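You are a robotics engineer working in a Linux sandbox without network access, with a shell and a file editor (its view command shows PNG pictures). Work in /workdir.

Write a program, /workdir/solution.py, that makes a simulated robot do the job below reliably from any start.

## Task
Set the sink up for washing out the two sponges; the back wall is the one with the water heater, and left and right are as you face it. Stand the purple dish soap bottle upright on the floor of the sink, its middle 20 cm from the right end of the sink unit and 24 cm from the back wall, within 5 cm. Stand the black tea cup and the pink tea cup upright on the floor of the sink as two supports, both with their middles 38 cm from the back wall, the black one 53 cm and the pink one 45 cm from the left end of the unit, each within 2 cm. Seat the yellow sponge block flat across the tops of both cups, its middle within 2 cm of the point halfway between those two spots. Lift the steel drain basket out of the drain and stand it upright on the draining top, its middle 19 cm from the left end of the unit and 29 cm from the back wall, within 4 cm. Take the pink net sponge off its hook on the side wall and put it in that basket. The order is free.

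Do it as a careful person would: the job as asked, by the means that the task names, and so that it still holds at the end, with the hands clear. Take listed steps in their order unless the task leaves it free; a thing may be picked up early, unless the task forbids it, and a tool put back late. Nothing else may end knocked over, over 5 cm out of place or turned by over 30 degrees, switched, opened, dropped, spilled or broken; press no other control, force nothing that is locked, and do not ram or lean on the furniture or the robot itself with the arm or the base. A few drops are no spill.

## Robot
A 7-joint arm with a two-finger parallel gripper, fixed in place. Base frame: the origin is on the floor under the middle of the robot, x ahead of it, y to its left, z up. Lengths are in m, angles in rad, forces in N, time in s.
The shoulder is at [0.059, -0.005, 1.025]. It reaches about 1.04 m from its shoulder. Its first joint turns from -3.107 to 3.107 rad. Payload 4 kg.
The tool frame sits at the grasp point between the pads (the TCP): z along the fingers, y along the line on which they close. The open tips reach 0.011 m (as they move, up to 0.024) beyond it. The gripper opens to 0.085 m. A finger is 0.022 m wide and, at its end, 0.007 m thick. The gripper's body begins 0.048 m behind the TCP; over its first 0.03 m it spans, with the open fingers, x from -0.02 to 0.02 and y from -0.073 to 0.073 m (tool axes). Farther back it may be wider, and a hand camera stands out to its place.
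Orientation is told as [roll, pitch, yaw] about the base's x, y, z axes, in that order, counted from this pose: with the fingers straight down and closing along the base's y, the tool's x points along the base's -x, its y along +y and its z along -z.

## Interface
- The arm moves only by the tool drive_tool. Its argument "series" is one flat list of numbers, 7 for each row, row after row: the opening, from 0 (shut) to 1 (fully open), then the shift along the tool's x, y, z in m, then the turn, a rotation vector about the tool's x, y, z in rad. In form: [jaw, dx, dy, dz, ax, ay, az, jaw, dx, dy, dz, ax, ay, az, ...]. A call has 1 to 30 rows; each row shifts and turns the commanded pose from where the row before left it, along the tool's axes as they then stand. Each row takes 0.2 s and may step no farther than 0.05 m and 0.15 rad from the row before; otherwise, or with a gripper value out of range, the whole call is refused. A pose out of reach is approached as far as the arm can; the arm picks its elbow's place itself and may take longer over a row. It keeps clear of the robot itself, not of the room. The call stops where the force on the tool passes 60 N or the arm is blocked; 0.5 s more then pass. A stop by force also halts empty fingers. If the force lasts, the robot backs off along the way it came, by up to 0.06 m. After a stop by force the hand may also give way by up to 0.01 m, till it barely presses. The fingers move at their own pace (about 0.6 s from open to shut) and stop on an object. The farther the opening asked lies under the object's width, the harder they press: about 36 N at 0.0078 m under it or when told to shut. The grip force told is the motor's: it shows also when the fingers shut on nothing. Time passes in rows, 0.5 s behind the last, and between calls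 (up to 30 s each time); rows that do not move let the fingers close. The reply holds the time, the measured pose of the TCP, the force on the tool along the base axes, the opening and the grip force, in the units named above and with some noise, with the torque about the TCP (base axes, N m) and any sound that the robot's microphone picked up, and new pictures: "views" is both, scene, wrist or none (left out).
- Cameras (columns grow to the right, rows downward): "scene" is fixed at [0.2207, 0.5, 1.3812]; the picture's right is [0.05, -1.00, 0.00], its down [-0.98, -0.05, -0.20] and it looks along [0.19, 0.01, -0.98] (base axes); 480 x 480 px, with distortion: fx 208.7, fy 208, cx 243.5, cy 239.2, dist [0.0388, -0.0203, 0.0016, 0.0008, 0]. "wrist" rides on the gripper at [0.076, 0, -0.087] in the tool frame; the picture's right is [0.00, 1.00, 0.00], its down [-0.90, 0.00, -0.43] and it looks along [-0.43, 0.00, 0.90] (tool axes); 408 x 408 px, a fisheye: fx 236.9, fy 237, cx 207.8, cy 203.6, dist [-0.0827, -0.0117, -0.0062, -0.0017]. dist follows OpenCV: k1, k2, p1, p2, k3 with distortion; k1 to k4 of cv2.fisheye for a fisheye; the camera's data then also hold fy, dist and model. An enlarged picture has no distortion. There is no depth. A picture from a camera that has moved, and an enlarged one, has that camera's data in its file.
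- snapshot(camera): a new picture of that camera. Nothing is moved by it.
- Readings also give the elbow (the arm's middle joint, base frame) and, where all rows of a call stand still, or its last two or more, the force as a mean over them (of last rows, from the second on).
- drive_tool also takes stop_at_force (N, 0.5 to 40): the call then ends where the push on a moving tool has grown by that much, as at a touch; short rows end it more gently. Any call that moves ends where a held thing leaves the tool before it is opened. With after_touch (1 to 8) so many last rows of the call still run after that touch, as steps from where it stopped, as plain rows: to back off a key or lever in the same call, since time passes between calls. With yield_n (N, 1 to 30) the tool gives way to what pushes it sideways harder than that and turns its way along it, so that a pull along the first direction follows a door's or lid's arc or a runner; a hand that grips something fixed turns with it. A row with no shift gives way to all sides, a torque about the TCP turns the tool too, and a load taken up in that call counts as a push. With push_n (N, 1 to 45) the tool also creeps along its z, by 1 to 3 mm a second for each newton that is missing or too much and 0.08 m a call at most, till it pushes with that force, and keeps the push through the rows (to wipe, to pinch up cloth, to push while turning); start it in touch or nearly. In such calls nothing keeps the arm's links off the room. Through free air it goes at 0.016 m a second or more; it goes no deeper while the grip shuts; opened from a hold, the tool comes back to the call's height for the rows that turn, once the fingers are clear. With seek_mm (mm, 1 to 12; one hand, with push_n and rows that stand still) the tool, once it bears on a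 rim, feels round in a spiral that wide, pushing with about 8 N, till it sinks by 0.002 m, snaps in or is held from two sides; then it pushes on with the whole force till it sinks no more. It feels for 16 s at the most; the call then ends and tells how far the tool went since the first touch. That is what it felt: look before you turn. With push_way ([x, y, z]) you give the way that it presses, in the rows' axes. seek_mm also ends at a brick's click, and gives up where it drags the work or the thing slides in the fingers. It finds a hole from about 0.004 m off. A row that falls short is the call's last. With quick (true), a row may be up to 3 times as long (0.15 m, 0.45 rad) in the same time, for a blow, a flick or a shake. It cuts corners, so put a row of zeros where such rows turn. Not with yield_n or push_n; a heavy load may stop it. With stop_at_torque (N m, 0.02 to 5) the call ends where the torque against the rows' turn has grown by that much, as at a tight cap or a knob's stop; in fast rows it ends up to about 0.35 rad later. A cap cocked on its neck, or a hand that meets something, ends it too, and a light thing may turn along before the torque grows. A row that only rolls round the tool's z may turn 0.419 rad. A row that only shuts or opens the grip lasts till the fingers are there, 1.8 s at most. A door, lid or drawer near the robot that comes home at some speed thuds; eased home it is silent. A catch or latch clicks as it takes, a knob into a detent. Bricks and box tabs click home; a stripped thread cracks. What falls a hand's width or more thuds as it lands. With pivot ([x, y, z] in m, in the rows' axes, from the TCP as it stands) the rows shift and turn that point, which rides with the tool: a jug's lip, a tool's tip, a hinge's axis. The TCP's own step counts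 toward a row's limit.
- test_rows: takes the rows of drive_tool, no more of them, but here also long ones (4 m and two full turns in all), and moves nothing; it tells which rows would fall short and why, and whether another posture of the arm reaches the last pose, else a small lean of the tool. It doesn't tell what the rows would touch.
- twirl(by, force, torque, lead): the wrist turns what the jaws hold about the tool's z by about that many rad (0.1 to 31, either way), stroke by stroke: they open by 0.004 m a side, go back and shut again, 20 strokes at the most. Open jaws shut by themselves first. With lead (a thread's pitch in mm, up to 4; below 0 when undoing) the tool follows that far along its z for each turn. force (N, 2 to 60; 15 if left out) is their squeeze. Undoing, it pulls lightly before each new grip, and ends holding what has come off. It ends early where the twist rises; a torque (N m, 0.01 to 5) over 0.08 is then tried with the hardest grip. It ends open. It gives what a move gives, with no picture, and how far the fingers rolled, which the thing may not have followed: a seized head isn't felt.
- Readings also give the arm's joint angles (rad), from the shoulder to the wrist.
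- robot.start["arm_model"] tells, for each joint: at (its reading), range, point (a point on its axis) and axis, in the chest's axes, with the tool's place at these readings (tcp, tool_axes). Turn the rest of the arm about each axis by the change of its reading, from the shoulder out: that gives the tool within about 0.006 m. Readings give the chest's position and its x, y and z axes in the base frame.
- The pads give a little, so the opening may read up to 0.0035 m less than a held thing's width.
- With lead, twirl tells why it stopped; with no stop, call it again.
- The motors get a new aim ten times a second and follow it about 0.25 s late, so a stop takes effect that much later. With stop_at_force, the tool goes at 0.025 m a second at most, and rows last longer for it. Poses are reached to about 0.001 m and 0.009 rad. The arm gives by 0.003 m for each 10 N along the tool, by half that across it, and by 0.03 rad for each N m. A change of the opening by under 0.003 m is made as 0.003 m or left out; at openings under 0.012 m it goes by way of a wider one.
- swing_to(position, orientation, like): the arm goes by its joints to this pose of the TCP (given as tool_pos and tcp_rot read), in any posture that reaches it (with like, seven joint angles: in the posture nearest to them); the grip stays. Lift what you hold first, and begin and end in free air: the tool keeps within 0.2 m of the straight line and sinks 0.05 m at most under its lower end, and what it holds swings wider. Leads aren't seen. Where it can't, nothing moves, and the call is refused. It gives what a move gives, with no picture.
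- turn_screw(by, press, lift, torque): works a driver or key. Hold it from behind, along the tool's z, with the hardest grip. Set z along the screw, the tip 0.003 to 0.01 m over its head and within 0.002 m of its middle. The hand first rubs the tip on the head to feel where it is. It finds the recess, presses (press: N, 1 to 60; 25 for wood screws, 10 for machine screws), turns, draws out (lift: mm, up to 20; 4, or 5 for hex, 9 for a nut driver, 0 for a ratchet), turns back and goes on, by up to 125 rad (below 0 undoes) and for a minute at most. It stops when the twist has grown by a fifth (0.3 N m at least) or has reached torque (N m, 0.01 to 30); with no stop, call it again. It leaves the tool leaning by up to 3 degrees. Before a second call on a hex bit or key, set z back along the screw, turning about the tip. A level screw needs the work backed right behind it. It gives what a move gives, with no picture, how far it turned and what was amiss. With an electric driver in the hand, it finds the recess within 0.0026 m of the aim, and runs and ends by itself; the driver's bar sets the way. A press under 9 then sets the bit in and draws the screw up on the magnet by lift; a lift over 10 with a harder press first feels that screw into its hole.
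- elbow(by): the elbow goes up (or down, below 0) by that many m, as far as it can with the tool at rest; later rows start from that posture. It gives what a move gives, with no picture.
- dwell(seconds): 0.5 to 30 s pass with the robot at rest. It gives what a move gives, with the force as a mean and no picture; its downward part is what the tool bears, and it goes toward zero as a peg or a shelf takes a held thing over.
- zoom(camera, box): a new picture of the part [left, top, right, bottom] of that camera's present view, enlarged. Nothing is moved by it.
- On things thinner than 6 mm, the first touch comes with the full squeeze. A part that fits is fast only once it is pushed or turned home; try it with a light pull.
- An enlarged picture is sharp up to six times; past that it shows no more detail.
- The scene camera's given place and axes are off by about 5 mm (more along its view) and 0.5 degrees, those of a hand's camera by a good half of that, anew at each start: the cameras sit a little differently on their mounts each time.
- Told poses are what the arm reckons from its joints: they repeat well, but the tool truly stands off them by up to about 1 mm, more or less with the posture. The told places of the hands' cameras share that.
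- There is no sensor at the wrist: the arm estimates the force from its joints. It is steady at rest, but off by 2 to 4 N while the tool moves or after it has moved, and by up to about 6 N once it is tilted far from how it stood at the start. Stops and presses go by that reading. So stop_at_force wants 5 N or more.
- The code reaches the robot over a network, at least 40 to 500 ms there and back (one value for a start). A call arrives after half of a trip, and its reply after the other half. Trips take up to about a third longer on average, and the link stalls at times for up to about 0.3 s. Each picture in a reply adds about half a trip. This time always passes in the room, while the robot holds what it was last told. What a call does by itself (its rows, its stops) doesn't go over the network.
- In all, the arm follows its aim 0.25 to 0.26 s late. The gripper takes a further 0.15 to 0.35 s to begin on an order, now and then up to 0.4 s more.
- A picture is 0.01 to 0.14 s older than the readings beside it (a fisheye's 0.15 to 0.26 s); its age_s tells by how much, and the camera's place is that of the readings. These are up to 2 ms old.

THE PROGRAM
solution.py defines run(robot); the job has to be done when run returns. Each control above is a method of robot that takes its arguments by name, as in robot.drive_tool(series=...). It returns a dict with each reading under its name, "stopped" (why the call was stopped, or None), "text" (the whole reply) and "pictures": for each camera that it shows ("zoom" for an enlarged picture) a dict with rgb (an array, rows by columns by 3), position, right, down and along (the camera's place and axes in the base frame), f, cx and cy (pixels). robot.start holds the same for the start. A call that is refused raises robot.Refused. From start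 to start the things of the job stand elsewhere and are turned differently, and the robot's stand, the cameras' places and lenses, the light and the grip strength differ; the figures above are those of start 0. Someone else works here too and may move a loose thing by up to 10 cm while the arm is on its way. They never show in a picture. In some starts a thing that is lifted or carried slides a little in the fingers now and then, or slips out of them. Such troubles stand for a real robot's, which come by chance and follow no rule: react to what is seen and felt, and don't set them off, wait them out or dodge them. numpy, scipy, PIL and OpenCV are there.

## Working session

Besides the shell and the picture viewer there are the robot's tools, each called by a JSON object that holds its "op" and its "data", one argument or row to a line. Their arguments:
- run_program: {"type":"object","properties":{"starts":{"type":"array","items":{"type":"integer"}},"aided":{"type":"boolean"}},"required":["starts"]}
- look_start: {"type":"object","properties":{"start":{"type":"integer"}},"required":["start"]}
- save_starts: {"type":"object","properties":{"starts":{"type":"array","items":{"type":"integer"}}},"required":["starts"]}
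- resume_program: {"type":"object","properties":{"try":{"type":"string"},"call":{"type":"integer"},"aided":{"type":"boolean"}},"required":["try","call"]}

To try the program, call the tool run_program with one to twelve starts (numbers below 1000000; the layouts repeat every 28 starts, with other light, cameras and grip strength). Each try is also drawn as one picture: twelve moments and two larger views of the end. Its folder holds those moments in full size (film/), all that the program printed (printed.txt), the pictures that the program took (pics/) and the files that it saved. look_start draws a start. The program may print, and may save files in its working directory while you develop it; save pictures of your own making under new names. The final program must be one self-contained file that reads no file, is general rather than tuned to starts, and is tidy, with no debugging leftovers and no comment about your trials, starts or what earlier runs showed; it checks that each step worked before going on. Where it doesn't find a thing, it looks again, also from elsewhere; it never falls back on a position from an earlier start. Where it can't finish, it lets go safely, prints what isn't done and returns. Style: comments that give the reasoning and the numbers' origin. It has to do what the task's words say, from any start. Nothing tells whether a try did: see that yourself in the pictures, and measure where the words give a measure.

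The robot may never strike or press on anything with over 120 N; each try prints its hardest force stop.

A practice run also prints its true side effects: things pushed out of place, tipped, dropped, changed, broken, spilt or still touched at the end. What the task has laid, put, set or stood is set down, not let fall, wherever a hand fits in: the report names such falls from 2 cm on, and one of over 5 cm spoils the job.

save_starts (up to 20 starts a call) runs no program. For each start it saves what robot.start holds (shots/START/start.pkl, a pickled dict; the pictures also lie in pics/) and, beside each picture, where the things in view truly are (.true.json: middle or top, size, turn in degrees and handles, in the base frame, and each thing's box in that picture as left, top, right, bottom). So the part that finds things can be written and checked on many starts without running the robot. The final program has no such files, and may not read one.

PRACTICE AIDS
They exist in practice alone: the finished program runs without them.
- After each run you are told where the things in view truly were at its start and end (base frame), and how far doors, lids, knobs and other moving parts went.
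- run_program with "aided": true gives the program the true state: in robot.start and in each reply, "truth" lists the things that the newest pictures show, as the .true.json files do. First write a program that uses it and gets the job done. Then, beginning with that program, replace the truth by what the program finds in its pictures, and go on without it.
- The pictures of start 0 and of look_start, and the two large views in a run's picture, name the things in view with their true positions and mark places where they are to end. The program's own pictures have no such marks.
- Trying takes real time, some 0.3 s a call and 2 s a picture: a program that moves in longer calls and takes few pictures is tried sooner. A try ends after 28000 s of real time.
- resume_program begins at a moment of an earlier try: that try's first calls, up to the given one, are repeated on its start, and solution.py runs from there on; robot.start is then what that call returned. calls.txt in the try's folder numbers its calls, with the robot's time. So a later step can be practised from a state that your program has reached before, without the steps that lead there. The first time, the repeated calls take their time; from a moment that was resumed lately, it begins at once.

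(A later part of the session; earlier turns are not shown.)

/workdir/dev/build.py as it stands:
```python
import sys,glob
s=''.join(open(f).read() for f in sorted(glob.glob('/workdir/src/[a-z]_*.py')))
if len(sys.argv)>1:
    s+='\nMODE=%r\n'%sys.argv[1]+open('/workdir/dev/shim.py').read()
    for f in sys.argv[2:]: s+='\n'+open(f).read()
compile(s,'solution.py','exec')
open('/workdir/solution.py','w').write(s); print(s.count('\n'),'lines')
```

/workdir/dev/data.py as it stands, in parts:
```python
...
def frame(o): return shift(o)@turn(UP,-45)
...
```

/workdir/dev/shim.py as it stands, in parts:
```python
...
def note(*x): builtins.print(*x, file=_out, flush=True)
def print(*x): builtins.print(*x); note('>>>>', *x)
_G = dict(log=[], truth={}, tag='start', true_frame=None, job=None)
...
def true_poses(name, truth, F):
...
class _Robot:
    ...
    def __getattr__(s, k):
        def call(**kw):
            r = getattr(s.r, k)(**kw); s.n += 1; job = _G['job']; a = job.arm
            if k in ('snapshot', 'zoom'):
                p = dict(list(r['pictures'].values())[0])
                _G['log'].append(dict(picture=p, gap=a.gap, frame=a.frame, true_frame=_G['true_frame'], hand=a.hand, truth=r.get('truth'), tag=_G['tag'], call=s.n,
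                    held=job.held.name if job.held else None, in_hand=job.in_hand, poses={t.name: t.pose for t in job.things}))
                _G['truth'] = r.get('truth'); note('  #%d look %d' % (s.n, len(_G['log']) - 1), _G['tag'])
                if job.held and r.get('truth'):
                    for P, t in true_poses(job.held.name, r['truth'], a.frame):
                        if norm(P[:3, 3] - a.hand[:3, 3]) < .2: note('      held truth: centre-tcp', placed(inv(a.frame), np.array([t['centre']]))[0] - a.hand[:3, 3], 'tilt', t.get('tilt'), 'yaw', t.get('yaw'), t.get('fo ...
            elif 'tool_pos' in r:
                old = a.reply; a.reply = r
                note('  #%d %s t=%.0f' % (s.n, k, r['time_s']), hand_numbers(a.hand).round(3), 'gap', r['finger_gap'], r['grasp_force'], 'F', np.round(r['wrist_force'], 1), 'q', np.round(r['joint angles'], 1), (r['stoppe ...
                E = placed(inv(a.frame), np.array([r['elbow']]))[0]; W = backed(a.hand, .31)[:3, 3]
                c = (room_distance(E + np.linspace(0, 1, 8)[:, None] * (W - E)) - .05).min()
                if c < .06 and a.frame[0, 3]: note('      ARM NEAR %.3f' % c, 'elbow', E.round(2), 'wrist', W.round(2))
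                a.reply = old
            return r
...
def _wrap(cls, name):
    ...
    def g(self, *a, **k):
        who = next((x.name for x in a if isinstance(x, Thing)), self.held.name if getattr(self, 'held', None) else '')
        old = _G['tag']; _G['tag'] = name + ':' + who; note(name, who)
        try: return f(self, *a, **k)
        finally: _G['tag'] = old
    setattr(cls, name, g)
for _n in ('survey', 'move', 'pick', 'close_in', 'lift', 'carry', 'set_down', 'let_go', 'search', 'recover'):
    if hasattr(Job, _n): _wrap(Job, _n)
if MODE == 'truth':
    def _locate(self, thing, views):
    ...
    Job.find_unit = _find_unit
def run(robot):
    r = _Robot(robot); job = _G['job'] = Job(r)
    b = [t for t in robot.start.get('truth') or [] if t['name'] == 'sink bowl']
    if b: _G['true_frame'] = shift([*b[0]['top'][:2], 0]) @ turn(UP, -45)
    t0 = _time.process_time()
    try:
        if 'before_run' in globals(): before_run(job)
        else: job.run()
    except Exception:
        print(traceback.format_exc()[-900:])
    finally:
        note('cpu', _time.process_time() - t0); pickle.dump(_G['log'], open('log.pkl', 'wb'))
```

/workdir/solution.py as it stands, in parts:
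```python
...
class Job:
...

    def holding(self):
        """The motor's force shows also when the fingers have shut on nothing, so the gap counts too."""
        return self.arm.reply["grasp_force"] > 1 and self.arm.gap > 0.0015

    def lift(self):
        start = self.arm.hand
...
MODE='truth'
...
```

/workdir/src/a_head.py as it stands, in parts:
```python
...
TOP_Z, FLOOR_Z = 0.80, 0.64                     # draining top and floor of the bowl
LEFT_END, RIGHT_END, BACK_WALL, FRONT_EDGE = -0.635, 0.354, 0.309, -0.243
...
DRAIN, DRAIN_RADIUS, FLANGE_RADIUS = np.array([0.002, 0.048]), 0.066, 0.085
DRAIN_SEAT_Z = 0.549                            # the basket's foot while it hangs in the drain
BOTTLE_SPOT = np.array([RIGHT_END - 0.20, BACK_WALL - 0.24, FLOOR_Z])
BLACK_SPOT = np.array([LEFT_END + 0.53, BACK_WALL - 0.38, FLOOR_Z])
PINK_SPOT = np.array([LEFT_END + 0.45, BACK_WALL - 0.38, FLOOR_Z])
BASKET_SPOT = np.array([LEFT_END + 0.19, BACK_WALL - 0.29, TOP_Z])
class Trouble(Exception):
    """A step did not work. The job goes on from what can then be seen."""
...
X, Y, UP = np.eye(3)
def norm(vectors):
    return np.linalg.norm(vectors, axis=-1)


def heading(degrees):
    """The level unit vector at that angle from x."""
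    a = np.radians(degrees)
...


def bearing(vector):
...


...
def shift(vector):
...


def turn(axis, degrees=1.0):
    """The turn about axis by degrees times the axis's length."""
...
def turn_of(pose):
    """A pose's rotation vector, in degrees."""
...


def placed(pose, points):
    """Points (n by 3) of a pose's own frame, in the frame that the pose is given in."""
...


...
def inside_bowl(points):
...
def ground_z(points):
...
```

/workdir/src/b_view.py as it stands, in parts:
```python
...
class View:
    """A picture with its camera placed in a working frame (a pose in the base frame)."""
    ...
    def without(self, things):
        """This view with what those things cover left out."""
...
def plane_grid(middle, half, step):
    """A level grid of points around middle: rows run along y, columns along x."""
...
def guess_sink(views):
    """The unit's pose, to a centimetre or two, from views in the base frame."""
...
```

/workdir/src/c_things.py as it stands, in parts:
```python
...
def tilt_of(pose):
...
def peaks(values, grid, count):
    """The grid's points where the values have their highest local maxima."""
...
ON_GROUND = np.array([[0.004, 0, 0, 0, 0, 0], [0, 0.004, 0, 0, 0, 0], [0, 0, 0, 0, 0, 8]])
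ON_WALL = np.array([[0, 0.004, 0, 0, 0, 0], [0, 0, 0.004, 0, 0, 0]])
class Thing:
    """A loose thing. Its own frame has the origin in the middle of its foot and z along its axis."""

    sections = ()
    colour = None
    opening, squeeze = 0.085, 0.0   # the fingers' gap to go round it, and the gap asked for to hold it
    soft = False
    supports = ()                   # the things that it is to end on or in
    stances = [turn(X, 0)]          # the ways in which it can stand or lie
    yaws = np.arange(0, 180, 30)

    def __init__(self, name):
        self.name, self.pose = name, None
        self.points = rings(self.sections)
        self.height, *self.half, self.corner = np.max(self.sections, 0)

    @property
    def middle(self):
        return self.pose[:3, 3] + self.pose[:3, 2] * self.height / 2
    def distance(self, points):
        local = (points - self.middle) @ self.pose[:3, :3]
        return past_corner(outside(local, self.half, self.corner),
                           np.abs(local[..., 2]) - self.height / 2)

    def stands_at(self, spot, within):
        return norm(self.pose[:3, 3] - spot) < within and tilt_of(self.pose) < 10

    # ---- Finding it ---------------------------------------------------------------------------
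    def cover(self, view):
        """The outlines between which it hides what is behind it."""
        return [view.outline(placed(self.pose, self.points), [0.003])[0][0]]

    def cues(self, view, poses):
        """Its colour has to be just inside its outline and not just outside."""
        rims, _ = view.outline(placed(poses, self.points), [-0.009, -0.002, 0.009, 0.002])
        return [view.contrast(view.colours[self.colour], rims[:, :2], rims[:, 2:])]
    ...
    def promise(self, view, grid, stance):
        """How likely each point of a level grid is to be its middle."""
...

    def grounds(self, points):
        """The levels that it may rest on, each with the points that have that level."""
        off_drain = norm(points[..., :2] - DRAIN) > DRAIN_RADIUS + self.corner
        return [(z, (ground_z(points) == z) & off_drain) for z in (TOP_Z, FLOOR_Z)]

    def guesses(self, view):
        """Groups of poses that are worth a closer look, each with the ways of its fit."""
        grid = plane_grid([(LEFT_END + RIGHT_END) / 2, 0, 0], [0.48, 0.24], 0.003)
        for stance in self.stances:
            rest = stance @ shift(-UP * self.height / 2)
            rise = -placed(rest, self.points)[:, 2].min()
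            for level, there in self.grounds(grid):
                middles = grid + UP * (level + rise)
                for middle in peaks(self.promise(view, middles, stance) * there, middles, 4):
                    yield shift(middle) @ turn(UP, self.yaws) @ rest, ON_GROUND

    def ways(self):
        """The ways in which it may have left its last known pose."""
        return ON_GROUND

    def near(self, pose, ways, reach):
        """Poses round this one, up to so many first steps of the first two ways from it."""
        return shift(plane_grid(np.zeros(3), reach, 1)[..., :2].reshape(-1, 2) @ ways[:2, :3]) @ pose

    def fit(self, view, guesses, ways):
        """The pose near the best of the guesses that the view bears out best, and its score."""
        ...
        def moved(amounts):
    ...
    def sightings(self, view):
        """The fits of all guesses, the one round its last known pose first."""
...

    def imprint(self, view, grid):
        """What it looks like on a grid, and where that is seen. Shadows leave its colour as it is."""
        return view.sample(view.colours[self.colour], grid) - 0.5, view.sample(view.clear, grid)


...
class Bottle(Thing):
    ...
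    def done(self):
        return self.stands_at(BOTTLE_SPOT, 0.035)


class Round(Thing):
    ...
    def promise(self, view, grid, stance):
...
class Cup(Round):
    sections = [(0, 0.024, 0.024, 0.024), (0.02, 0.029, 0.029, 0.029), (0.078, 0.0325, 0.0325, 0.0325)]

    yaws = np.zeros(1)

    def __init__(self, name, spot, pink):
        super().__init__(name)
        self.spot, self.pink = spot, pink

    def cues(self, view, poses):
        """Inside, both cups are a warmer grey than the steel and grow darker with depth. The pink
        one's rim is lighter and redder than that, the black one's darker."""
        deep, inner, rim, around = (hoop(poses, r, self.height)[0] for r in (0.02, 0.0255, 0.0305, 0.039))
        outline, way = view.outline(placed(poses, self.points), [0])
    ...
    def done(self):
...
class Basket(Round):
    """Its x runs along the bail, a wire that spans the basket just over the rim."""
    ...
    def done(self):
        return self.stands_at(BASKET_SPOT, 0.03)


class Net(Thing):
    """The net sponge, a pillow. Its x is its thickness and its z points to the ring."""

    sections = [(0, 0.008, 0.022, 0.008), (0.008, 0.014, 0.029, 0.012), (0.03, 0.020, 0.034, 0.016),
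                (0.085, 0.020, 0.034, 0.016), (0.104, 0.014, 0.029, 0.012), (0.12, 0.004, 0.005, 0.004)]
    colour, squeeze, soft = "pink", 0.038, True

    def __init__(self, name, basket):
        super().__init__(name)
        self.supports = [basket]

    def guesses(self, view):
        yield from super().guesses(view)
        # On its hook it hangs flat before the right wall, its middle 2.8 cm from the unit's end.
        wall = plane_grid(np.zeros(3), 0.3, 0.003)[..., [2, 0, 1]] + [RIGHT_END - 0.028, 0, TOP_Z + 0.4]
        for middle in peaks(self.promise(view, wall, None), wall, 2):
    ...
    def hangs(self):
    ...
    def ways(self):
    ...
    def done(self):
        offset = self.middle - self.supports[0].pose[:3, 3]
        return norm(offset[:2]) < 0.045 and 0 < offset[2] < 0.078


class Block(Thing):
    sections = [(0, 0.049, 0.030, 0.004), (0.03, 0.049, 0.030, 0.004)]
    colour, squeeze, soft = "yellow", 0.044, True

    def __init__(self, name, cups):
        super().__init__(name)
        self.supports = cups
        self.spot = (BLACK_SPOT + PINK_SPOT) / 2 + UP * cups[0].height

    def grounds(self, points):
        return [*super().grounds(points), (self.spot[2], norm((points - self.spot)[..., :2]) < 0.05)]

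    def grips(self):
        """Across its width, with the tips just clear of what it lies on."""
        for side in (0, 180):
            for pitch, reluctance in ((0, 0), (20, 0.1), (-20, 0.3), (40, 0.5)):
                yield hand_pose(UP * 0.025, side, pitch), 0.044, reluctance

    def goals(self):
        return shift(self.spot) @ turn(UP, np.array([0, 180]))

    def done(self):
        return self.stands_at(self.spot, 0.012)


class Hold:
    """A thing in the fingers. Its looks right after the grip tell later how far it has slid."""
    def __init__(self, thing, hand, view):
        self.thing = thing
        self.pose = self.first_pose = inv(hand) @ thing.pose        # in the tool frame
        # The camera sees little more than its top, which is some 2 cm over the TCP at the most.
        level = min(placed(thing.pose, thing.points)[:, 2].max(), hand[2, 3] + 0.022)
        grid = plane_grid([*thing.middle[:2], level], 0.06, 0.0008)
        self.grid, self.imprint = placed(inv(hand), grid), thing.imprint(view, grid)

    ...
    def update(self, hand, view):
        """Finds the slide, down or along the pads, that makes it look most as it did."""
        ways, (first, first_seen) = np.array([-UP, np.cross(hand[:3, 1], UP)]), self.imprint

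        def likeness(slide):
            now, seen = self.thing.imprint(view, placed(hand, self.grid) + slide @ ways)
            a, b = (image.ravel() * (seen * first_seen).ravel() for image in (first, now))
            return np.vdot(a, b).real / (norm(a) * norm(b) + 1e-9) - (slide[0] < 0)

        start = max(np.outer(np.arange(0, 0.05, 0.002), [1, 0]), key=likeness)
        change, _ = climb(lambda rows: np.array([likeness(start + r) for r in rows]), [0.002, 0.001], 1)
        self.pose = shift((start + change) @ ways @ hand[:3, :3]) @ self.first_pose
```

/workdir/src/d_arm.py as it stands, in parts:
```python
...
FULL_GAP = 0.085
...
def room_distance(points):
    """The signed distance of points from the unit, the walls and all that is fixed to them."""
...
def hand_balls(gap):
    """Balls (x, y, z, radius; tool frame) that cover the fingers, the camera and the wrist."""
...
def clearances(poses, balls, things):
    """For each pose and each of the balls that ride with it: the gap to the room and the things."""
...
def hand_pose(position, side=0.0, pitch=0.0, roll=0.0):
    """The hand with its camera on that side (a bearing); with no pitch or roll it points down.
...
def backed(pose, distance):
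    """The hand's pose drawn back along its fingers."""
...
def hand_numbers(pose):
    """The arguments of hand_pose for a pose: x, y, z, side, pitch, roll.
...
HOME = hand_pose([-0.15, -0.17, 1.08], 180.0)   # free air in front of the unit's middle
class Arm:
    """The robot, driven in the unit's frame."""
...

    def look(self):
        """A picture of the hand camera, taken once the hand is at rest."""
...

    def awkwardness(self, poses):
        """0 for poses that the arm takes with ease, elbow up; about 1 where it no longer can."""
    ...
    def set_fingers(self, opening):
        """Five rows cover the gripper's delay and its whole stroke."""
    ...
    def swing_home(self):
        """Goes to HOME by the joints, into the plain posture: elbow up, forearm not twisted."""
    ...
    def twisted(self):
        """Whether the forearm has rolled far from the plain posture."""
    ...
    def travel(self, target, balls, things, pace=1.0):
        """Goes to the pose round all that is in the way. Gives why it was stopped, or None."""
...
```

View /workdir/dev/m.png

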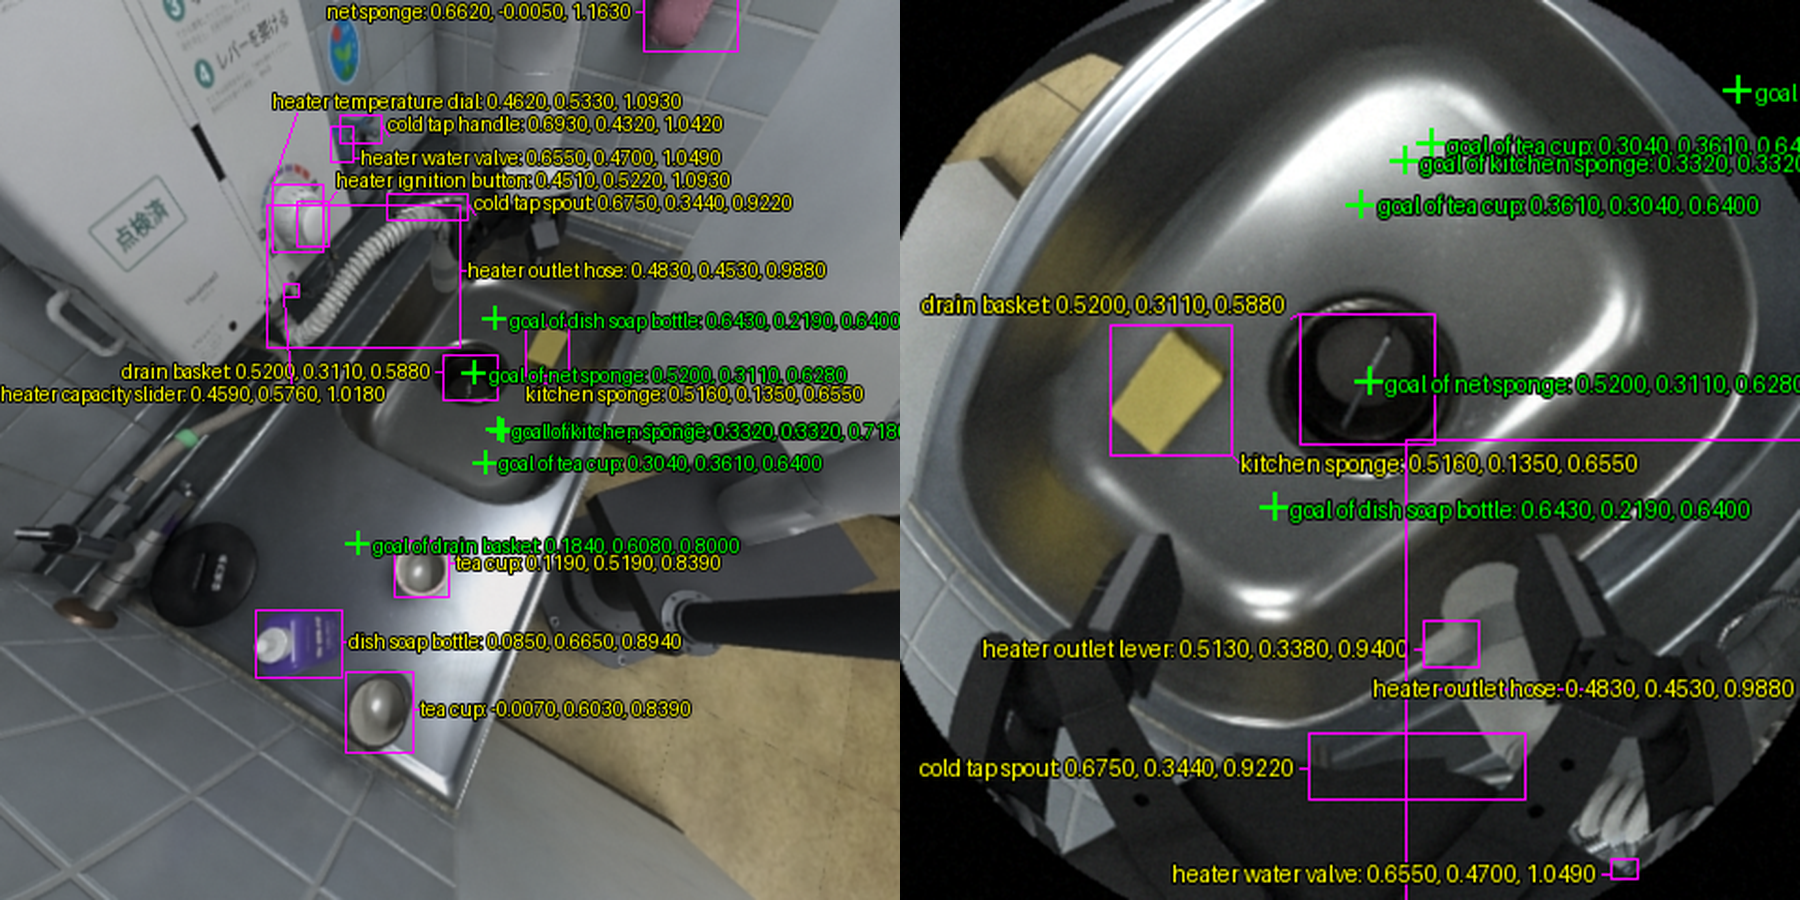

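```bash
cd /workdir && cat > src/e_job.py <<'E'


# ------------------------------------------------------------------------------------------------
# The job
# ------------------------------------------------------------------------------------------------
STAND_OFF = 0.09        # from here the camera has the whole thing in view and the tips are clear
SURVEY = [hand_pose([-0.05, -0.21, 1.04], 90.0, 27.0),      # the bowl
          hand_pose([-0.33, -0.12, 1.07], 140.0, 30.0),     # the draining top
          hand_pose([0.16, -0.10, 1.22], 5.0, 60.0)]        # the right wall
PLACES = [(-0.48, -0.08, TOP_Z), (-0.45, 0.1, TOP_Z), (-0.15, 0, FLOOR_Z), (0.15, 0, FLOOR_Z)]


class Job:
    def __init__(self, robot):
        self.robot, self.arm = robot, Arm(robot)
        cups = [Cup("pink cup", PINK_SPOT, pink=True), Cup("black cup", BLACK_SPOT, pink=False)]
        basket = Basket("drain basket")
        # The tall bottle goes first; the cups then clear the top for the basket.
        self.things = [Bottle("soap bottle"), *cups, basket, Net("net sponge", basket),
                       Block("yellow sponge", cups)]
        self.hold = None

    def run(self):
        try:
            self.find_unit()
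            self.survey()
            for _ in range(3):
                for thing in self.things:
                    self.settle(thing)
                self.survey()
                if not self.undone():
                    break
            self.go(HOME)
        except (Trouble, self.robot.Refused) as trouble:
            print(f"Stopped: {trouble}")
        print(f"Not done: {', '.join(self.undone())}" if self.undone() else "All is in place.")

    def undone(self):
        return [t.name for t in self.things if t.lost or not t.done()]

    def settle(self, thing):
        """Brings one thing to its place, with several attempts."""
        for _ in range(5):
            try:
                if thing.lost:
                    self.search(thing)
                if thing.done() or any(s.lost or not s.done() for s in thing.supports):
                    return
                for other in self.in_the_way(thing):
                    self.move(other, self.free_spots(other))
                self.move(thing, thing.goals())
            except (Trouble, self.robot.Refused) as trouble:
                print(f"{thing.name}: {trouble}")
                if self.hold:
                    self.put_aside()

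    # ---- Looking ------------------------------------------------------------------------------
    def find_unit(self):
        """A first guess leads the hand over the bowl, where the whole rim has to bear it out."""
        shots = [(self.robot.start["pictures"]["wrist"], self.arm.gap)]
        for _ in range(3):
            self.arm.frame = guess_sink([View(picture, np.eye(4), gap) for picture, gap in shots])
            self.arm.frame = self.arm.frame @ fit_sink(View(shots[0][0], self.arm.frame, shots[0][1]))[0]
            self.arm.swing_home()
            self.go(SURVEY[0])
            view = self.arm.look()
            correction, score = fit_sink(view)
            if score > 0.55:
                self.arm.frame = self.arm.frame @ correction
                return
            shots = [(view.picture, view.gap), *shots,
                     (self.robot.snapshot(camera="scene")["pictures"]["scene"], None)]
        raise Trouble("the sink unit was not found")

    def locate(self, thing, view, slack=0.0):
        """Whether the view shows the thing. Its pose changes only if it is off by over slack."""
        hiders = [other for other in self.others(thing) if not other.lost and (
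            thing.lost or norm(other.middle - view.position) < norm(thing.middle - view.position) + 0.04)]
        pose = thing.find(view.without(hiders))
        if pose is None:
            return False
        if thing.lost or norm(pose[:3, 3] - thing.pose[:3, 3]) >= slack:
            thing.pose = pose
        thing.lost = False
        return True

    def observe(self, things):
        """Takes a picture and gives those of the things that it shows. From afar a thing may seem
        off by a centimetre, which must not undo what was seen of it from close by."""
        view = self.arm.look()
        return [thing for thing in things if self.locate(thing, view, slack=0.014)]

    def survey(self):
        """Looks the unit over. What is not seen counts as lost, unless the job has covered it."""
        unseen = list(self.things)
        for pose in SURVEY:
            self.go(pose)
            seen = self.observe(self.things)
            covered = [s for thing in seen if thing.done() for s in thing.supports]
            unseen = [thing for thing in unseen if thing not in seen + covered]
            if not unseen:
                break
        for thing in unseen:
            thing.lost = True

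    def search(self, thing):
        """Looks where the thing was last, then all over the unit, from two sides each."""
        last = [] if thing.pose is None else self.viewpoints(thing.middle, 0.2)
        for pose in [*last, *SURVEY, *(p for place in PLACES for p in self.viewpoints(place, 0.28))]:
            self.go(pose)
            if self.locate(thing, self.arm.look()):
                return
        raise Trouble("not found")

    def viewpoints(self, point, distance):
        poses = backed(hand_pose(point, np.arange(0, 181, 45), np.array([[10], [30], [60]])), distance)
        costs = self.hardship(poses, [FULL_GAP], self.others()) + [[0.1], [0], [0.5]]
        return [poses[costs[:, i].argmin(), i] for i in np.argsort(costs.min(0))[:2]
                if np.isfinite(costs[:, i].min())]

    # ---- Choosing and moving ------------------------------------------------------------------
    def others(self, *left_out):
        """The things to keep clear of; a lost one still counts where it was last."""
        held = self.hold and self.hold.thing
        return [t for t in self.things if t.pose is not None and t not in (held, *left_out)]

    def load(self):
        """The held thing as balls of no size, in the tool frame."""
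        points = placed(self.hold.pose, self.hold.thing.points[::2]) if self.hold else np.zeros((0, 3))
        return np.column_stack([points, np.zeros(len(points))])

    def go(self, pose):
        """Takes the hand to a pose; by way of HOME if it is empty and the arm's posture is bad."""
        if norm(pose - self.arm.hand).max() < 0.002:
            return
        balls, pace = np.vstack([hand_balls(self.arm.gap), self.load()]), 0.8 if self.hold else 1
        if self.hold or not self.arm.twisted():
            stopped = self.arm.travel(pose, balls, self.others(), pace)
            if not stopped:
                return
            if self.hold:
                self.check_hold()
                raise Trouble(stopped)
        stopped = self.arm.travel(HOME, balls, self.others())
        if not stopped:
            self.arm.swing_home()
            stopped = self.arm.travel(pose, balls, self.others())
        if stopped:
            raise Trouble(stopped)

    def hardship(self, poses, gaps, things):
        """How hard it is for the hand to work at these poses and to come and go along its fingers."""
        balls = np.vstack([hand_balls(gap) for gap in gaps])
        line = backed(poses[..., None, :, :], np.linspace(0, STAND_OFF, 4))
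        room = clearances(line, balls, things)
        # The fingers have to go near the ground; the rest of the hand should keep well off.
        wanted = np.where(balls[:, 3] < 0.012, 0.012, 0.03)
        tight = (np.maximum(1 - room / wanted, 0) ** 2).max((-1, -2))
        awkward = self.arm.awkwardness(line).max(-1)
        return np.where((tight > 1) | (awkward > 1.5), np.inf, 3 * tight + 3 * awkward)

    def best_grip(self, thing, goals, left_out=()):
        """The grip that suits best both where the thing is and where it is to go, or None."""
        grips, widths, costs = (np.array(column) for column in zip(*thing.grips()))
        gaps = thing.opening, widths.min()
        picks, places = thing.pose @ grips, goals[:, None] @ grips
        twist = np.abs(hand_numbers(places)[..., 3] - hand_numbers(picks)[..., 3]) / 300
        costs = costs + self.hardship(picks, gaps, self.others(thing, *thing.supports, *left_out)) + np.min(
            twist + self.hardship(places, gaps, self.others(thing, *thing.supports, *left_out)), 0)
        return (grips[costs.argmin()], widths[costs.argmin()]) if np.isfinite(costs.min()) else None

    def best_place(self, goals):
        """The hand's pose for the best of the held thing's goals."""
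        thing, places = self.hold.thing, goals @ inv(self.hold.pose)
        costs = np.abs(hand_numbers(places)[:, 3] - hand_numbers(self.arm.hand)[3]) / 300
        costs += self.hardship(places, (thing.opening, self.arm.gap), self.others(*thing.supports))
        if not np.isfinite(costs.min()):
            raise Trouble("no room for the hand at the goal")
        return places[costs.argmin()]

    def above(self, pose):
        """The lowest pose straight over this one from which the held thing is free to travel."""
        poses = shift(np.outer(np.arange(0.04, 0.16, 0.01), UP)) @ pose
        room = clearances(poses, self.load(), self.others()).min(-1)
        return poses[np.argmax(room >= min(0.025, room.max() - 0.003))]

    def in_the_way(self, thing):
        """What rests on the thing or at its goal, else a neighbour that leaves the hand no room."""
        goals, others = thing.goals(), self.others(thing, *thing.supports)
        points = placed(np.array([shift(0.01 * UP) @ thing.pose, goals[0]]), thing.points)
        found = [other for other in others if other.distance(points).min() < 0.002]
        if not found and not self.best_grip(thing, goals):
            found = [other for other in others if self.best_grip(thing, goals, [other])][:1]
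        return found

    def free_spots(self, thing):
        """Poses near the thing on flat ground that is clear of the others and of all the goals."""
        spots = plane_grid([(LEFT_END + RIGHT_END) / 2, 0, 0], [0.48, 0.24], 0.03).reshape(-1, 3)
        spots[:, 2] = ground_z(spots)
        over = spots + 0.07 * UP
        free = (np.abs(inside_bowl(spots)) > 0.07) & (spots[:, 1] > FRONT_EDGE + 0.07)
        free &= (room_distance(over) > 0.065) & (norm(spots[:, :2] - DRAIN) > 0.13)
        for spot in (BOTTLE_SPOT, BLACK_SPOT, PINK_SPOT, BASKET_SPOT):
            free &= norm(spots - spot) > 0.12
        for other in self.others(thing):
            free &= other.distance(spots + 0.03 * UP) > 0.08
        if not free.any():
            raise Trouble(f"no free spot for the {thing.name}")
        spots = spots[free][np.argsort(norm(spots[free] - thing.middle))[:6]]
        return (shift(spots)[:, None] @ turn(UP, np.arange(0, 360, 45)) @ thing.rests()[0]).reshape(-1, 4, 4)

    # ---- Handling -----------------------------------------------------------------------------
    def move(self, thing, goals):
        self.pick(thing, goals)
        self.lift()
        self.carry(goals)
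        self.let_go()
        if not self.locate(thing, self.arm.look()):
            thing.lost = True

    def pick(self, thing, goals):
        for _ in range(4):
            choice = self.best_grip(thing, goals)
            if not choice:
                raise Trouble("no room for the hand")
            grip, width = choice
            self.arm.opening = thing.opening
            self.go(backed(thing.pose @ grip, STAND_OFF))
            if self.close_in(thing, grip):
                break
            if thing.lost:
                self.search(thing)
        else:
            raise Trouble("could not get the fingers round it")
        self.arm.set_fingers(thing.squeeze)
        if abs(self.arm.gap - width) > min(0.008, 0.6 * width) or not self.arm.holding():
            self.withdraw(thing)
            thing.lost = True
            raise Trouble("the fingers did not close on it")
        hand = self.arm.hand
        thing.pose = shift(hand[:3, 1] * (inv(grip) - inv(hand) @ thing.pose)[1, 3]) @ thing.pose
        self.hold = Hold(thing, hand, self.arm.look())      # the fingers have centred it

    def close_in(self, thing, grip):
        """Brings the fingers round the thing in stages, with a look at each: it may be moved at
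        any time. Backs off and gives False if it is no longer where the hand is going."""
        start = self.arm.hand
        for distance, slack in ((STAND_OFF / 2, 0.02), (0, 0.008), (0, 0.007)):
            expected, view = thing.pose @ grip, self.arm.look()
            if not self.locate(thing, view):
                thing.lost = True
                break
            for other in self.others(thing):
                if not other.lost and norm(other.middle - thing.middle) < 0.25:
                    self.locate(other, view, slack=0.02)
            change = inv(expected) @ thing.pose @ grip
            if norm(change[:3, 3]) > slack or norm(turn_of(change)) > 10 + 500 * slack:
                break
            target = backed(thing.pose @ grip, distance)
            if distance or norm(target[:3, 3] - self.arm.hand[:3, 3]) > 0.02:
                obstacles = self.others(thing, *thing.supports)
                if clearances(thing.pose @ grip, hand_balls(self.arm.gap), obstacles).min() < -0.003:
                    break
                if self.arm.line(target, step=0.005, stop_at_force=10):
                    break
        else:
            return True
        self.arm.line(start)
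        return False

    def check_hold(self):
        """Measures how the thing now sits in the fingers."""
        thing = self.hold.thing
        if not self.arm.holding():
            thing.pose, thing.lost = self.hold.last_place, True
            self.hold = None
            self.withdraw(thing)
            raise Trouble("it slipped out of the fingers")
        self.hold.update(self.arm.hand, self.arm.look())

    def lift(self):
        thing, start = self.hold.thing, self.arm.hand
        poses = [shift(step) @ start for step in thing.way_off()] or [self.above(start)]
        for pose in poses:
            stopped = self.arm.line(pose, step=0.003 if len(poses) > 1 else 0.01)
            if stopped:
                break
        self.check_hold()
        if len(poses) == 1 and (stopped or self.hold.slide > 0.015):
            self.set_down(shift(thing.pose[:3, 3] - (self.arm.hand @ self.hold.pose)[:3, 3]) @ self.arm.hand)
            self.let_go()
            raise Trouble("it did not come up well, so it is gripped anew")

    def carry(self, goals):
        thing = self.hold.thing
        if thing.supports and goals is not None:
            self.check_supports(self.best_place(goals))
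        for _ in range(4):
            self.go(self.above(self.best_place(goals)))
            before = self.hold.pose
            self.check_hold()
            if norm((self.hold.pose - before)[:3, 3]) < 0.012:
                break
        self.set_down(self.best_place(goals))

    def check_supports(self, place):
        """Looks past the held thing at what it is to go on: that too may have been moved."""
        thing = self.hold.thing
        self.go(shift(0.13 * UP - thing.lookout * heading(hand_numbers(place)[3])) @ place)
        self.observe(thing.supports)
        if not all(support.done() for support in thing.supports):
            raise Trouble("what it goes on is out of place")

    def set_down(self, target):
        """Lowers the held thing till the ground takes it. A sponge gives too little force for that,
        and goes just to its height."""
        soft = self.hold.thing.soft
        self.arm.line(shift(UP * (self.arm.hand[2, 3] - target[2, 3])) @ target)
        height = np.inf
        for _ in range(4):
            stopped = self.arm.line(shift(-UP * (0.002 if soft else 0.02)) @ target, step=0.0025, stop_at_force=7)
            last, height = height, self.arm.hand[2, 3] - target[2, 3]
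            # An early stop may be noise in the force; a second one at the same height is not.
            if not stopped or height < 0.004 or last - height < 0.002:
                break
        if not self.arm.holding():
            self.check_hold()
        if height > 0.02 or not (stopped or soft):
            self.arm.line(self.above(target))
            raise Trouble("did not feel the ground where it should be")

    def let_go(self):
        thing = self.hold.thing
        thing.pose, self.hold = thing.at_rest(self.arm.hand @ self.hold.pose), None
        self.withdraw(thing)

    def withdraw(self, thing):
        self.arm.set_fingers(thing.opening)
        self.arm.line(backed(self.arm.hand, STAND_OFF), step=0.015)

    def put_aside(self):
        """Gets rid of the held thing without a fall: on a free spot, else on what is under it."""
        thing = self.hold.thing
        thing.pose = self.arm.hand @ self.hold.pose
        try:
            goals = self.free_spots(thing)
            self.go(self.above(self.best_place(goals)))
            self.check_hold()
            self.set_down(self.best_place(goals))
        except (Trouble, self.robot.Refused):
            if not self.hold:
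                return
            points = placed(self.arm.hand, self.load()[:, :3])
            drop = (points[:, 2] - ground_z(points)).min() + 0.005
            self.arm.line(shift(-drop * UP) @ self.arm.hand, step=0.004, stop_at_force=7)
        self.let_go()
        thing.lost = True


def run(robot):
    Job(robot).run()
E
python - <<'E'
p='/workdir/src/d_arm.py'; s=open(p).read()
s=s.replace('''    def look(self):''','''    def holding(self):
        """The motor's force shows also when the fingers have shut on nothing, so the gap counts too."""
        return self.reply["grasp_force"] > 1 and self.gap > 0.0015

    def look(self):''')
open(p,'w').write(s)
p='/workdir/src/c_things.py'; s=open(p).read()
s=s.replace('''        self.name, self.pose = name, None
''','''        self.name, self.pose, self.lost = name, None, True
''')
s=s.replace('''    # ---- Finding it ------''','''    def rests(self):
        """Its poses on level ground, with its middle over the origin."""
        poses = np.array(self.stances) @ shift(-UP * self.height / 2)
        return shift(-placed(poses, self.points)[..., 2].min(1)[:, None] * UP) @ poses

    def at_rest(self, pose):
        """The pose that it settles in when it is let go in this one."""
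        rests = self.rests()
        rest = rests[np.argmax(rests[:, 2, :3] @ pose[2, :3])]
        middle = placed(pose, UP[None] * self.height / 2)[0]
        bottom = placed(pose, self.points)[:, 2].min()
        level = min([DRAIN_SEAT_Z, *(z for z, _ in self.grounds(middle))], key=lambda z: abs(z - bottom))
        return shift([*middle[:2], level]) @ turn(UP, bearing((pose @ inv(rest))[:3, 0])) @ rest

    def way_off(self):
        """The shifts that free it, if lifting it straight up does not."""
        return []

    # ---- Finding it ------''')
a=s.index('    def grounds(self, points):\n        """The levels'); b=s.index('    def ways(self):\n        """The ways in which it may')
s=s[:a]+'''    def grounds(self, points):
        """The levels that it may rest on, each with those of the points where it would fit."""
        r = min(self.half)
        fits = (norm(points[..., :2] - DRAIN) > DRAIN_RADIUS + r) & (points[..., 0] < RIGHT_END - r)
        return [(TOP_Z, fits & (inside_bowl(points) < 0)), (FLOOR_Z, fits & (inside_bowl(points) > r))]

    def guesses(self, view):
        """Groups of poses that are worth a closer look, each with the ways of its fit."""
        grid = plane_grid([(LEFT_END + RIGHT_END) / 2, 0, 0], [0.48, 0.24], 0.003)
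        for rest in self.rests():
            rise = placed(rest, UP[None] * self.height / 2)[0]
            for level, there in self.grounds(grid):
                feet = grid + UP * level
                for foot in peaks(self.promise(view, feet + rise, rest) * there, feet, 4):
                    poses = self.near(shift(foot), 2 * ON_GROUND, 1)[:, None] @ turn(UP, self.yaws) @ rest
                    yield poses.reshape(-1, 4, 4), ON_GROUND

'''+s[b:]
s=s.replace('''    def imprint(self, view, grid):
        """What it looks''','''    def find(self, view):
        """Its pose if the view shows it, else None.

        A thing scores 0.5 to 0.85 in plain view, and reflections and the like reach 0.44. Less is
        enough where it was last. Unless it is lost it is within the 10 cm that it may be moved.
        """
        best, least = None, 0.47
        for pose, score in self.sightings(view):
            way = np.inf if self.pose is None else norm(pose[:3, 3] - self.pose[:3, 3])
            score += 0.14 * (way < 0.025 or pose[2, 3] < FLOOR_Z - 0.05)
            if score > least and (self.lost or way < 0.13):
                best, least = pose, score
        if best is None or self.pose is None:
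            return best
        # Of the poses that look alike, the one nearest to the last keeps a chosen grip valid.
        alike = best @ turn(UP, self.alike)
        return alike[np.argmax(alike[:, :3, 0] @ self.pose[:3, 0])]

    def imprint(self, view, grid):
        """What it looks''')
s=s.replace('''    yaws = np.arange(0, 180, 30)
''','''    yaws = np.arange(0, 180, 30)    # the turns on the ground that a search tries
    alike = np.array([0, 180])      # the turns about its axis that leave it as it is
''')
s=s.replace('''
    yaws = np.zeros(1)
''','''    yaws, alike = np.zeros(1), np.arange(360)
''')
s=s.replace('''    colour, squeeze, soft = "pink", 0.038, True
''','''    colour, squeeze, soft = "pink", 0.038, True
    lookout = 0.30      # from so far short of its goal the camera sees the basket past it
''')
s=s.replace('''    colour, squeeze, soft = "yellow", 0.044, True
''','''    colour, squeeze, soft = "yellow", 0.044, True
    lookout = 0.10      # from so far short of its goal the camera sees both cups past it
''')
s=s.replace('''    def ways(self):
        return ON_WALL if self.hangs() else ON_GROUND
''','''    def ways(self):
        return ON_WALL if self.hangs() else ON_GROUND

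    def way_off(self):
        """Up till the ring is slack, then out and up along the hook's rising end."""
        steps = [(0, 0.006), (0.008, 0.008), (0.018, 0.014), (0.05, 0.014)]
        return [[-out, 0, up] for out, up in steps] if self.hangs() else []
''')
s=s.replace('''        self.thing = thing
''','''        self.thing, self.last_place = thing, thing.pose
''')
s=s.replace('''        ways, (first, first_seen) =''','''        self.last_place = self.thing.at_rest(hand @ self.pose) if self.last_place is None else self.last_place
        ways, (first, first_seen) =''') if False else s
s=s.replace("self.stands_at(BASKET_SPOT, 0.03)","self.stands_at(BASKET_SPOT, 0.025)").replace("self.stands_at(BOTTLE_SPOT, 0.035)","self.stands_at(BOTTLE_SPOT, 0.03)")
s=s.replace("return self.stands_at(self.spot, 0.012)","return self.stands_at(self.spot, 0.011) and abs(self.pose[1, 0]) < 0.25")
s=s.replace('''        offset = self.middle - self.supports[0].pose[:3, 3]
        return''','''        if self.supports[0].lost:
            return False
        offset = self.middle - self.supports[0].pose[:3, 3]
        return''')
open(p,'w').write(s)
E
sed -i 's/if thing.supports and goals is not None:/if thing.supports:/' src/e_job.py
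python - <<'E'
p='/workdir/dev/shim.py'; s=open(p).read()
s=s.replace("held=job.held.name if job.held else None, in_hand=job.in_hand,","held=job.hold.thing.name if job.hold else None, in_hand=job.hold and job.hold.pose,")
s=s.replace('''                if job.held and r.get('truth'):
                    for P, t in true_poses(job.held.name,''','''                if job.hold and r.get('truth'):
                    for P, t in true_poses(job.hold.thing.name,''')
s=s.replace("self.held.name if getattr(self, 'held', None) else ''","self.hold.thing.name if getattr(self, 'hold', None) else ''")
s=s.replace("'search', 'recover')","'search', 'put_aside', 'check_supports', 'find_unit')")
a=s.index("if MODE == 'truth':"); b=s.index("def run(robot)")
s=s[:a]+'''_loc = Job.locate
def _locate(self, thing, view, slack=0.0):
    _G['scores'] = []; ok = _loc(self, thing, view, slack); sc = _G['scores']; err = ''
    if ok and _G['truth'] and _G['true_frame'] is not None:
        W = inv(_G['true_frame']) @ self.arm.frame @ thing.pose
        c = [P for P, t in true_poses(thing.name, _G['truth'], _G['true_frame'])]
        if c:
            P = min(c, key=lambda P: norm((P - W)[:3, 3])); e = (W - P)[:3, 3] * 1000
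            err = 'err %s %.0f%s' % (e.round(), 0 if 'cup' in thing.name else (bearing(W[:3, 0]) - bearing(P[:3, 0]) + 90) % 180 - 90, ' BIGERR' if norm(e) > 25 else '')
        else: err = 'NOT IN TRUTH'
    if ok or not slack or max(sc, default=0) > .3:
        note('   %s %s' % ('at' if ok else 'unseen', thing.name), *([thing.pose[:3, 3].round(3), bearing(thing.pose[:3, 0]).round(), 'tilt %.0f' % tilt_of(thing.pose)] if ok else []), 'scores', np.round(sc[:1], 2), np.round(sorted(sc[1:])[::-1][:3], 2), err)
    return ok
Job.locate = _locate
_si = Thing.sightings
def _sightings(self, view):
    r = _si(self, view); _G['scores'] = [x[1] for x in r]; return r
Thing.sightings = _sightings
_up = Hold.update
def _update(self, hand, view):
    _up(self, hand, view); note('   slide', (hand[:3, :3] @ (self.pose - self.first_pose)[:3, 3] * 1000).round())
Hold.update = _update
_fs = fit_sink
def fit_sink(view):
    r = _fs(view); F = _G['job'].arm.frame @ r[0]; note('   sink score %.2f' % r[1], F[:2, 3], bearing(F[:3, 0]).round(2), 'err', None if _G['true_frame'] is None else ((inv(_G['true_frame']) @ F)[:2, 3] * 1000).round()); return r
'''+s[b:]
open(p,'w').write(s)
E
python dev/build.py log
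```

```text
1432 lines
```

{"op": "run_program", "data": {
  "starts": [17],
  "aided": true
}}

```text
start 17: the program ran to its end; ended at 421 s after 175 calls; force stops 0; side effects: pink sponge was dropped, not set down; pressed on wall right with the arm or base; picture: runs/015_start17/film.png
truly, at the start (base frame, m): dish soap bottle middle [0.143, 0.641, 0.894], turned 125.0 degrees; sink bowl top [0.52, 0.314, 0.64], turned -45.0 degrees; tea cup middle [0.07, 0.608, 0.839], turned -45.0 degrees; tea cup middle [0.216, 0.511, 0.839], turned -59.0 degrees; kitchen sponge middle [0.551, 0.17, 0.655]; drain basket middle [0.556, 0.347, 0.588], turned -25.0 degrees; draining top top [0.162, 0.615, 0.8], turned -45.0 degrees; net sponge middle [0.697, 0.031, 1.163], turned -40.0 degrees; heater outlet lever middle [0.549, 0.374, 0.94], turned to 0.0 degrees (shut 0.0, open 70.0)
truly, at the end (base frame, m): dish soap bottle middle [0.682, 0.249, 0.734], turned 145.0 degrees; sink bowl top [0.52, 0.314, 0.64], turned -45.0 degrees; tea cup middle [0.468, 0.459, 0.679], turned 14.0 degrees; tea cup middle [0.347, 0.395, 0.679], turned -53.0 degrees; kitchen sponge middle [0.551, 0.17, 0.655]; drain basket middle [0.229, 0.645, 0.838], turned 11.0 degrees; draining top top [0.162, 0.615, 0.8], turned -45.0 degrees; net sponge middle [0.359, 0.291, 0.659], turned 138.0 degrees; heater outlet lever middle [0.549, 0.374, 0.94], turned to 0.0 degrees (shut 0.0, open 70.0); heater outlet hose middle [0.518, 0.488, 0.988], turned to 0.0 degrees (shut 0.0, open 40.0); heater ignition button middle [0.486, 0.557, 1.093], slid to -0.0 (shut 0.0, open 0.005); heater temperature dial middle [0.497, 0.568, 1.093], turned to 100.0 degrees (shut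 0.0, open 200.0); heater capacity slider middle [0.494, 0.612, 1.018], slid to 0.032 (shut 0.0, open 0.032); heater water valve middle [0.69, 0.505, 1.049], turned to 180.0 degrees (shut 0.0, open 180.0); cold tap spout middle [0.711, 0.38, 0.922], turned to 0.0 degrees (shut 0.0, open 100.0)
truly, parts that move: heater outlet lever turns from 0 (shut) to 70 (open) degrees: 0 at the start, 0 to 0 on the way, 0 at the end; heater outlet hose turns from 0 (shut) to 40 (open) degrees: 0 at the start, 0 to 0 on the way, 0 at the end; heater ignition button slides from 0 (shut) to 5 (open) mm: -0 at the start, -0 to -0 on the way, -0 at the end; heater temperature dial turns from 0 (shut) to 200 (open) degrees: 100 at the start, 100 to 100 on the way, 100 at the end; heater capacity slider slides from 0 (shut) to 32 (open) mm: 32 at the start, 32 to 32 on the way, 32 at the end; cold tap spout turns from 0 (shut) to 100 (open) degrees: 0 at the start, 0 to 0 on the way, 0 at the end; heater battery drawer slides from 0 (shut) to 85 (open) mm: 0 at the start, 0 to 0 on the way, 0 at the end; spare gas cock turns from 0 (shut) to 90 (open) degrees: 0 at the start, 0 to 0 on the way, 0 at the end
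net sponge: stopped in row 19: the arm was blocked (upper arm on something outside); the commanded pose is now the measured one
net sponge: no room for the hand
net sponge: no room for the hand
net sponge: no room for the hand
net sponge: no room for the hand
black cup: no room for the hand
black cup: no room for the hand
black cup: no room for the hand
black cup: no room for the hand
black cup: no room for the hand
net sponge: no room for the hand
net sponge: no room for the hand
net sponge: no room for the hand
net sponge: no room for the hand
net sponge: no room for the hand
black cup: no room for the hand
black cup: no room for the hand
black cup: no room for the hand
black cup: no room for the hand
black cup: no room for the hand
net sponge: no room for the hand
net sponge: no room for the hand
net sponge: no room for the hand
net sponge: no room for the hand
net sponge: no room for the hand
Not done: black cup, net sponge, yellow sponge
```

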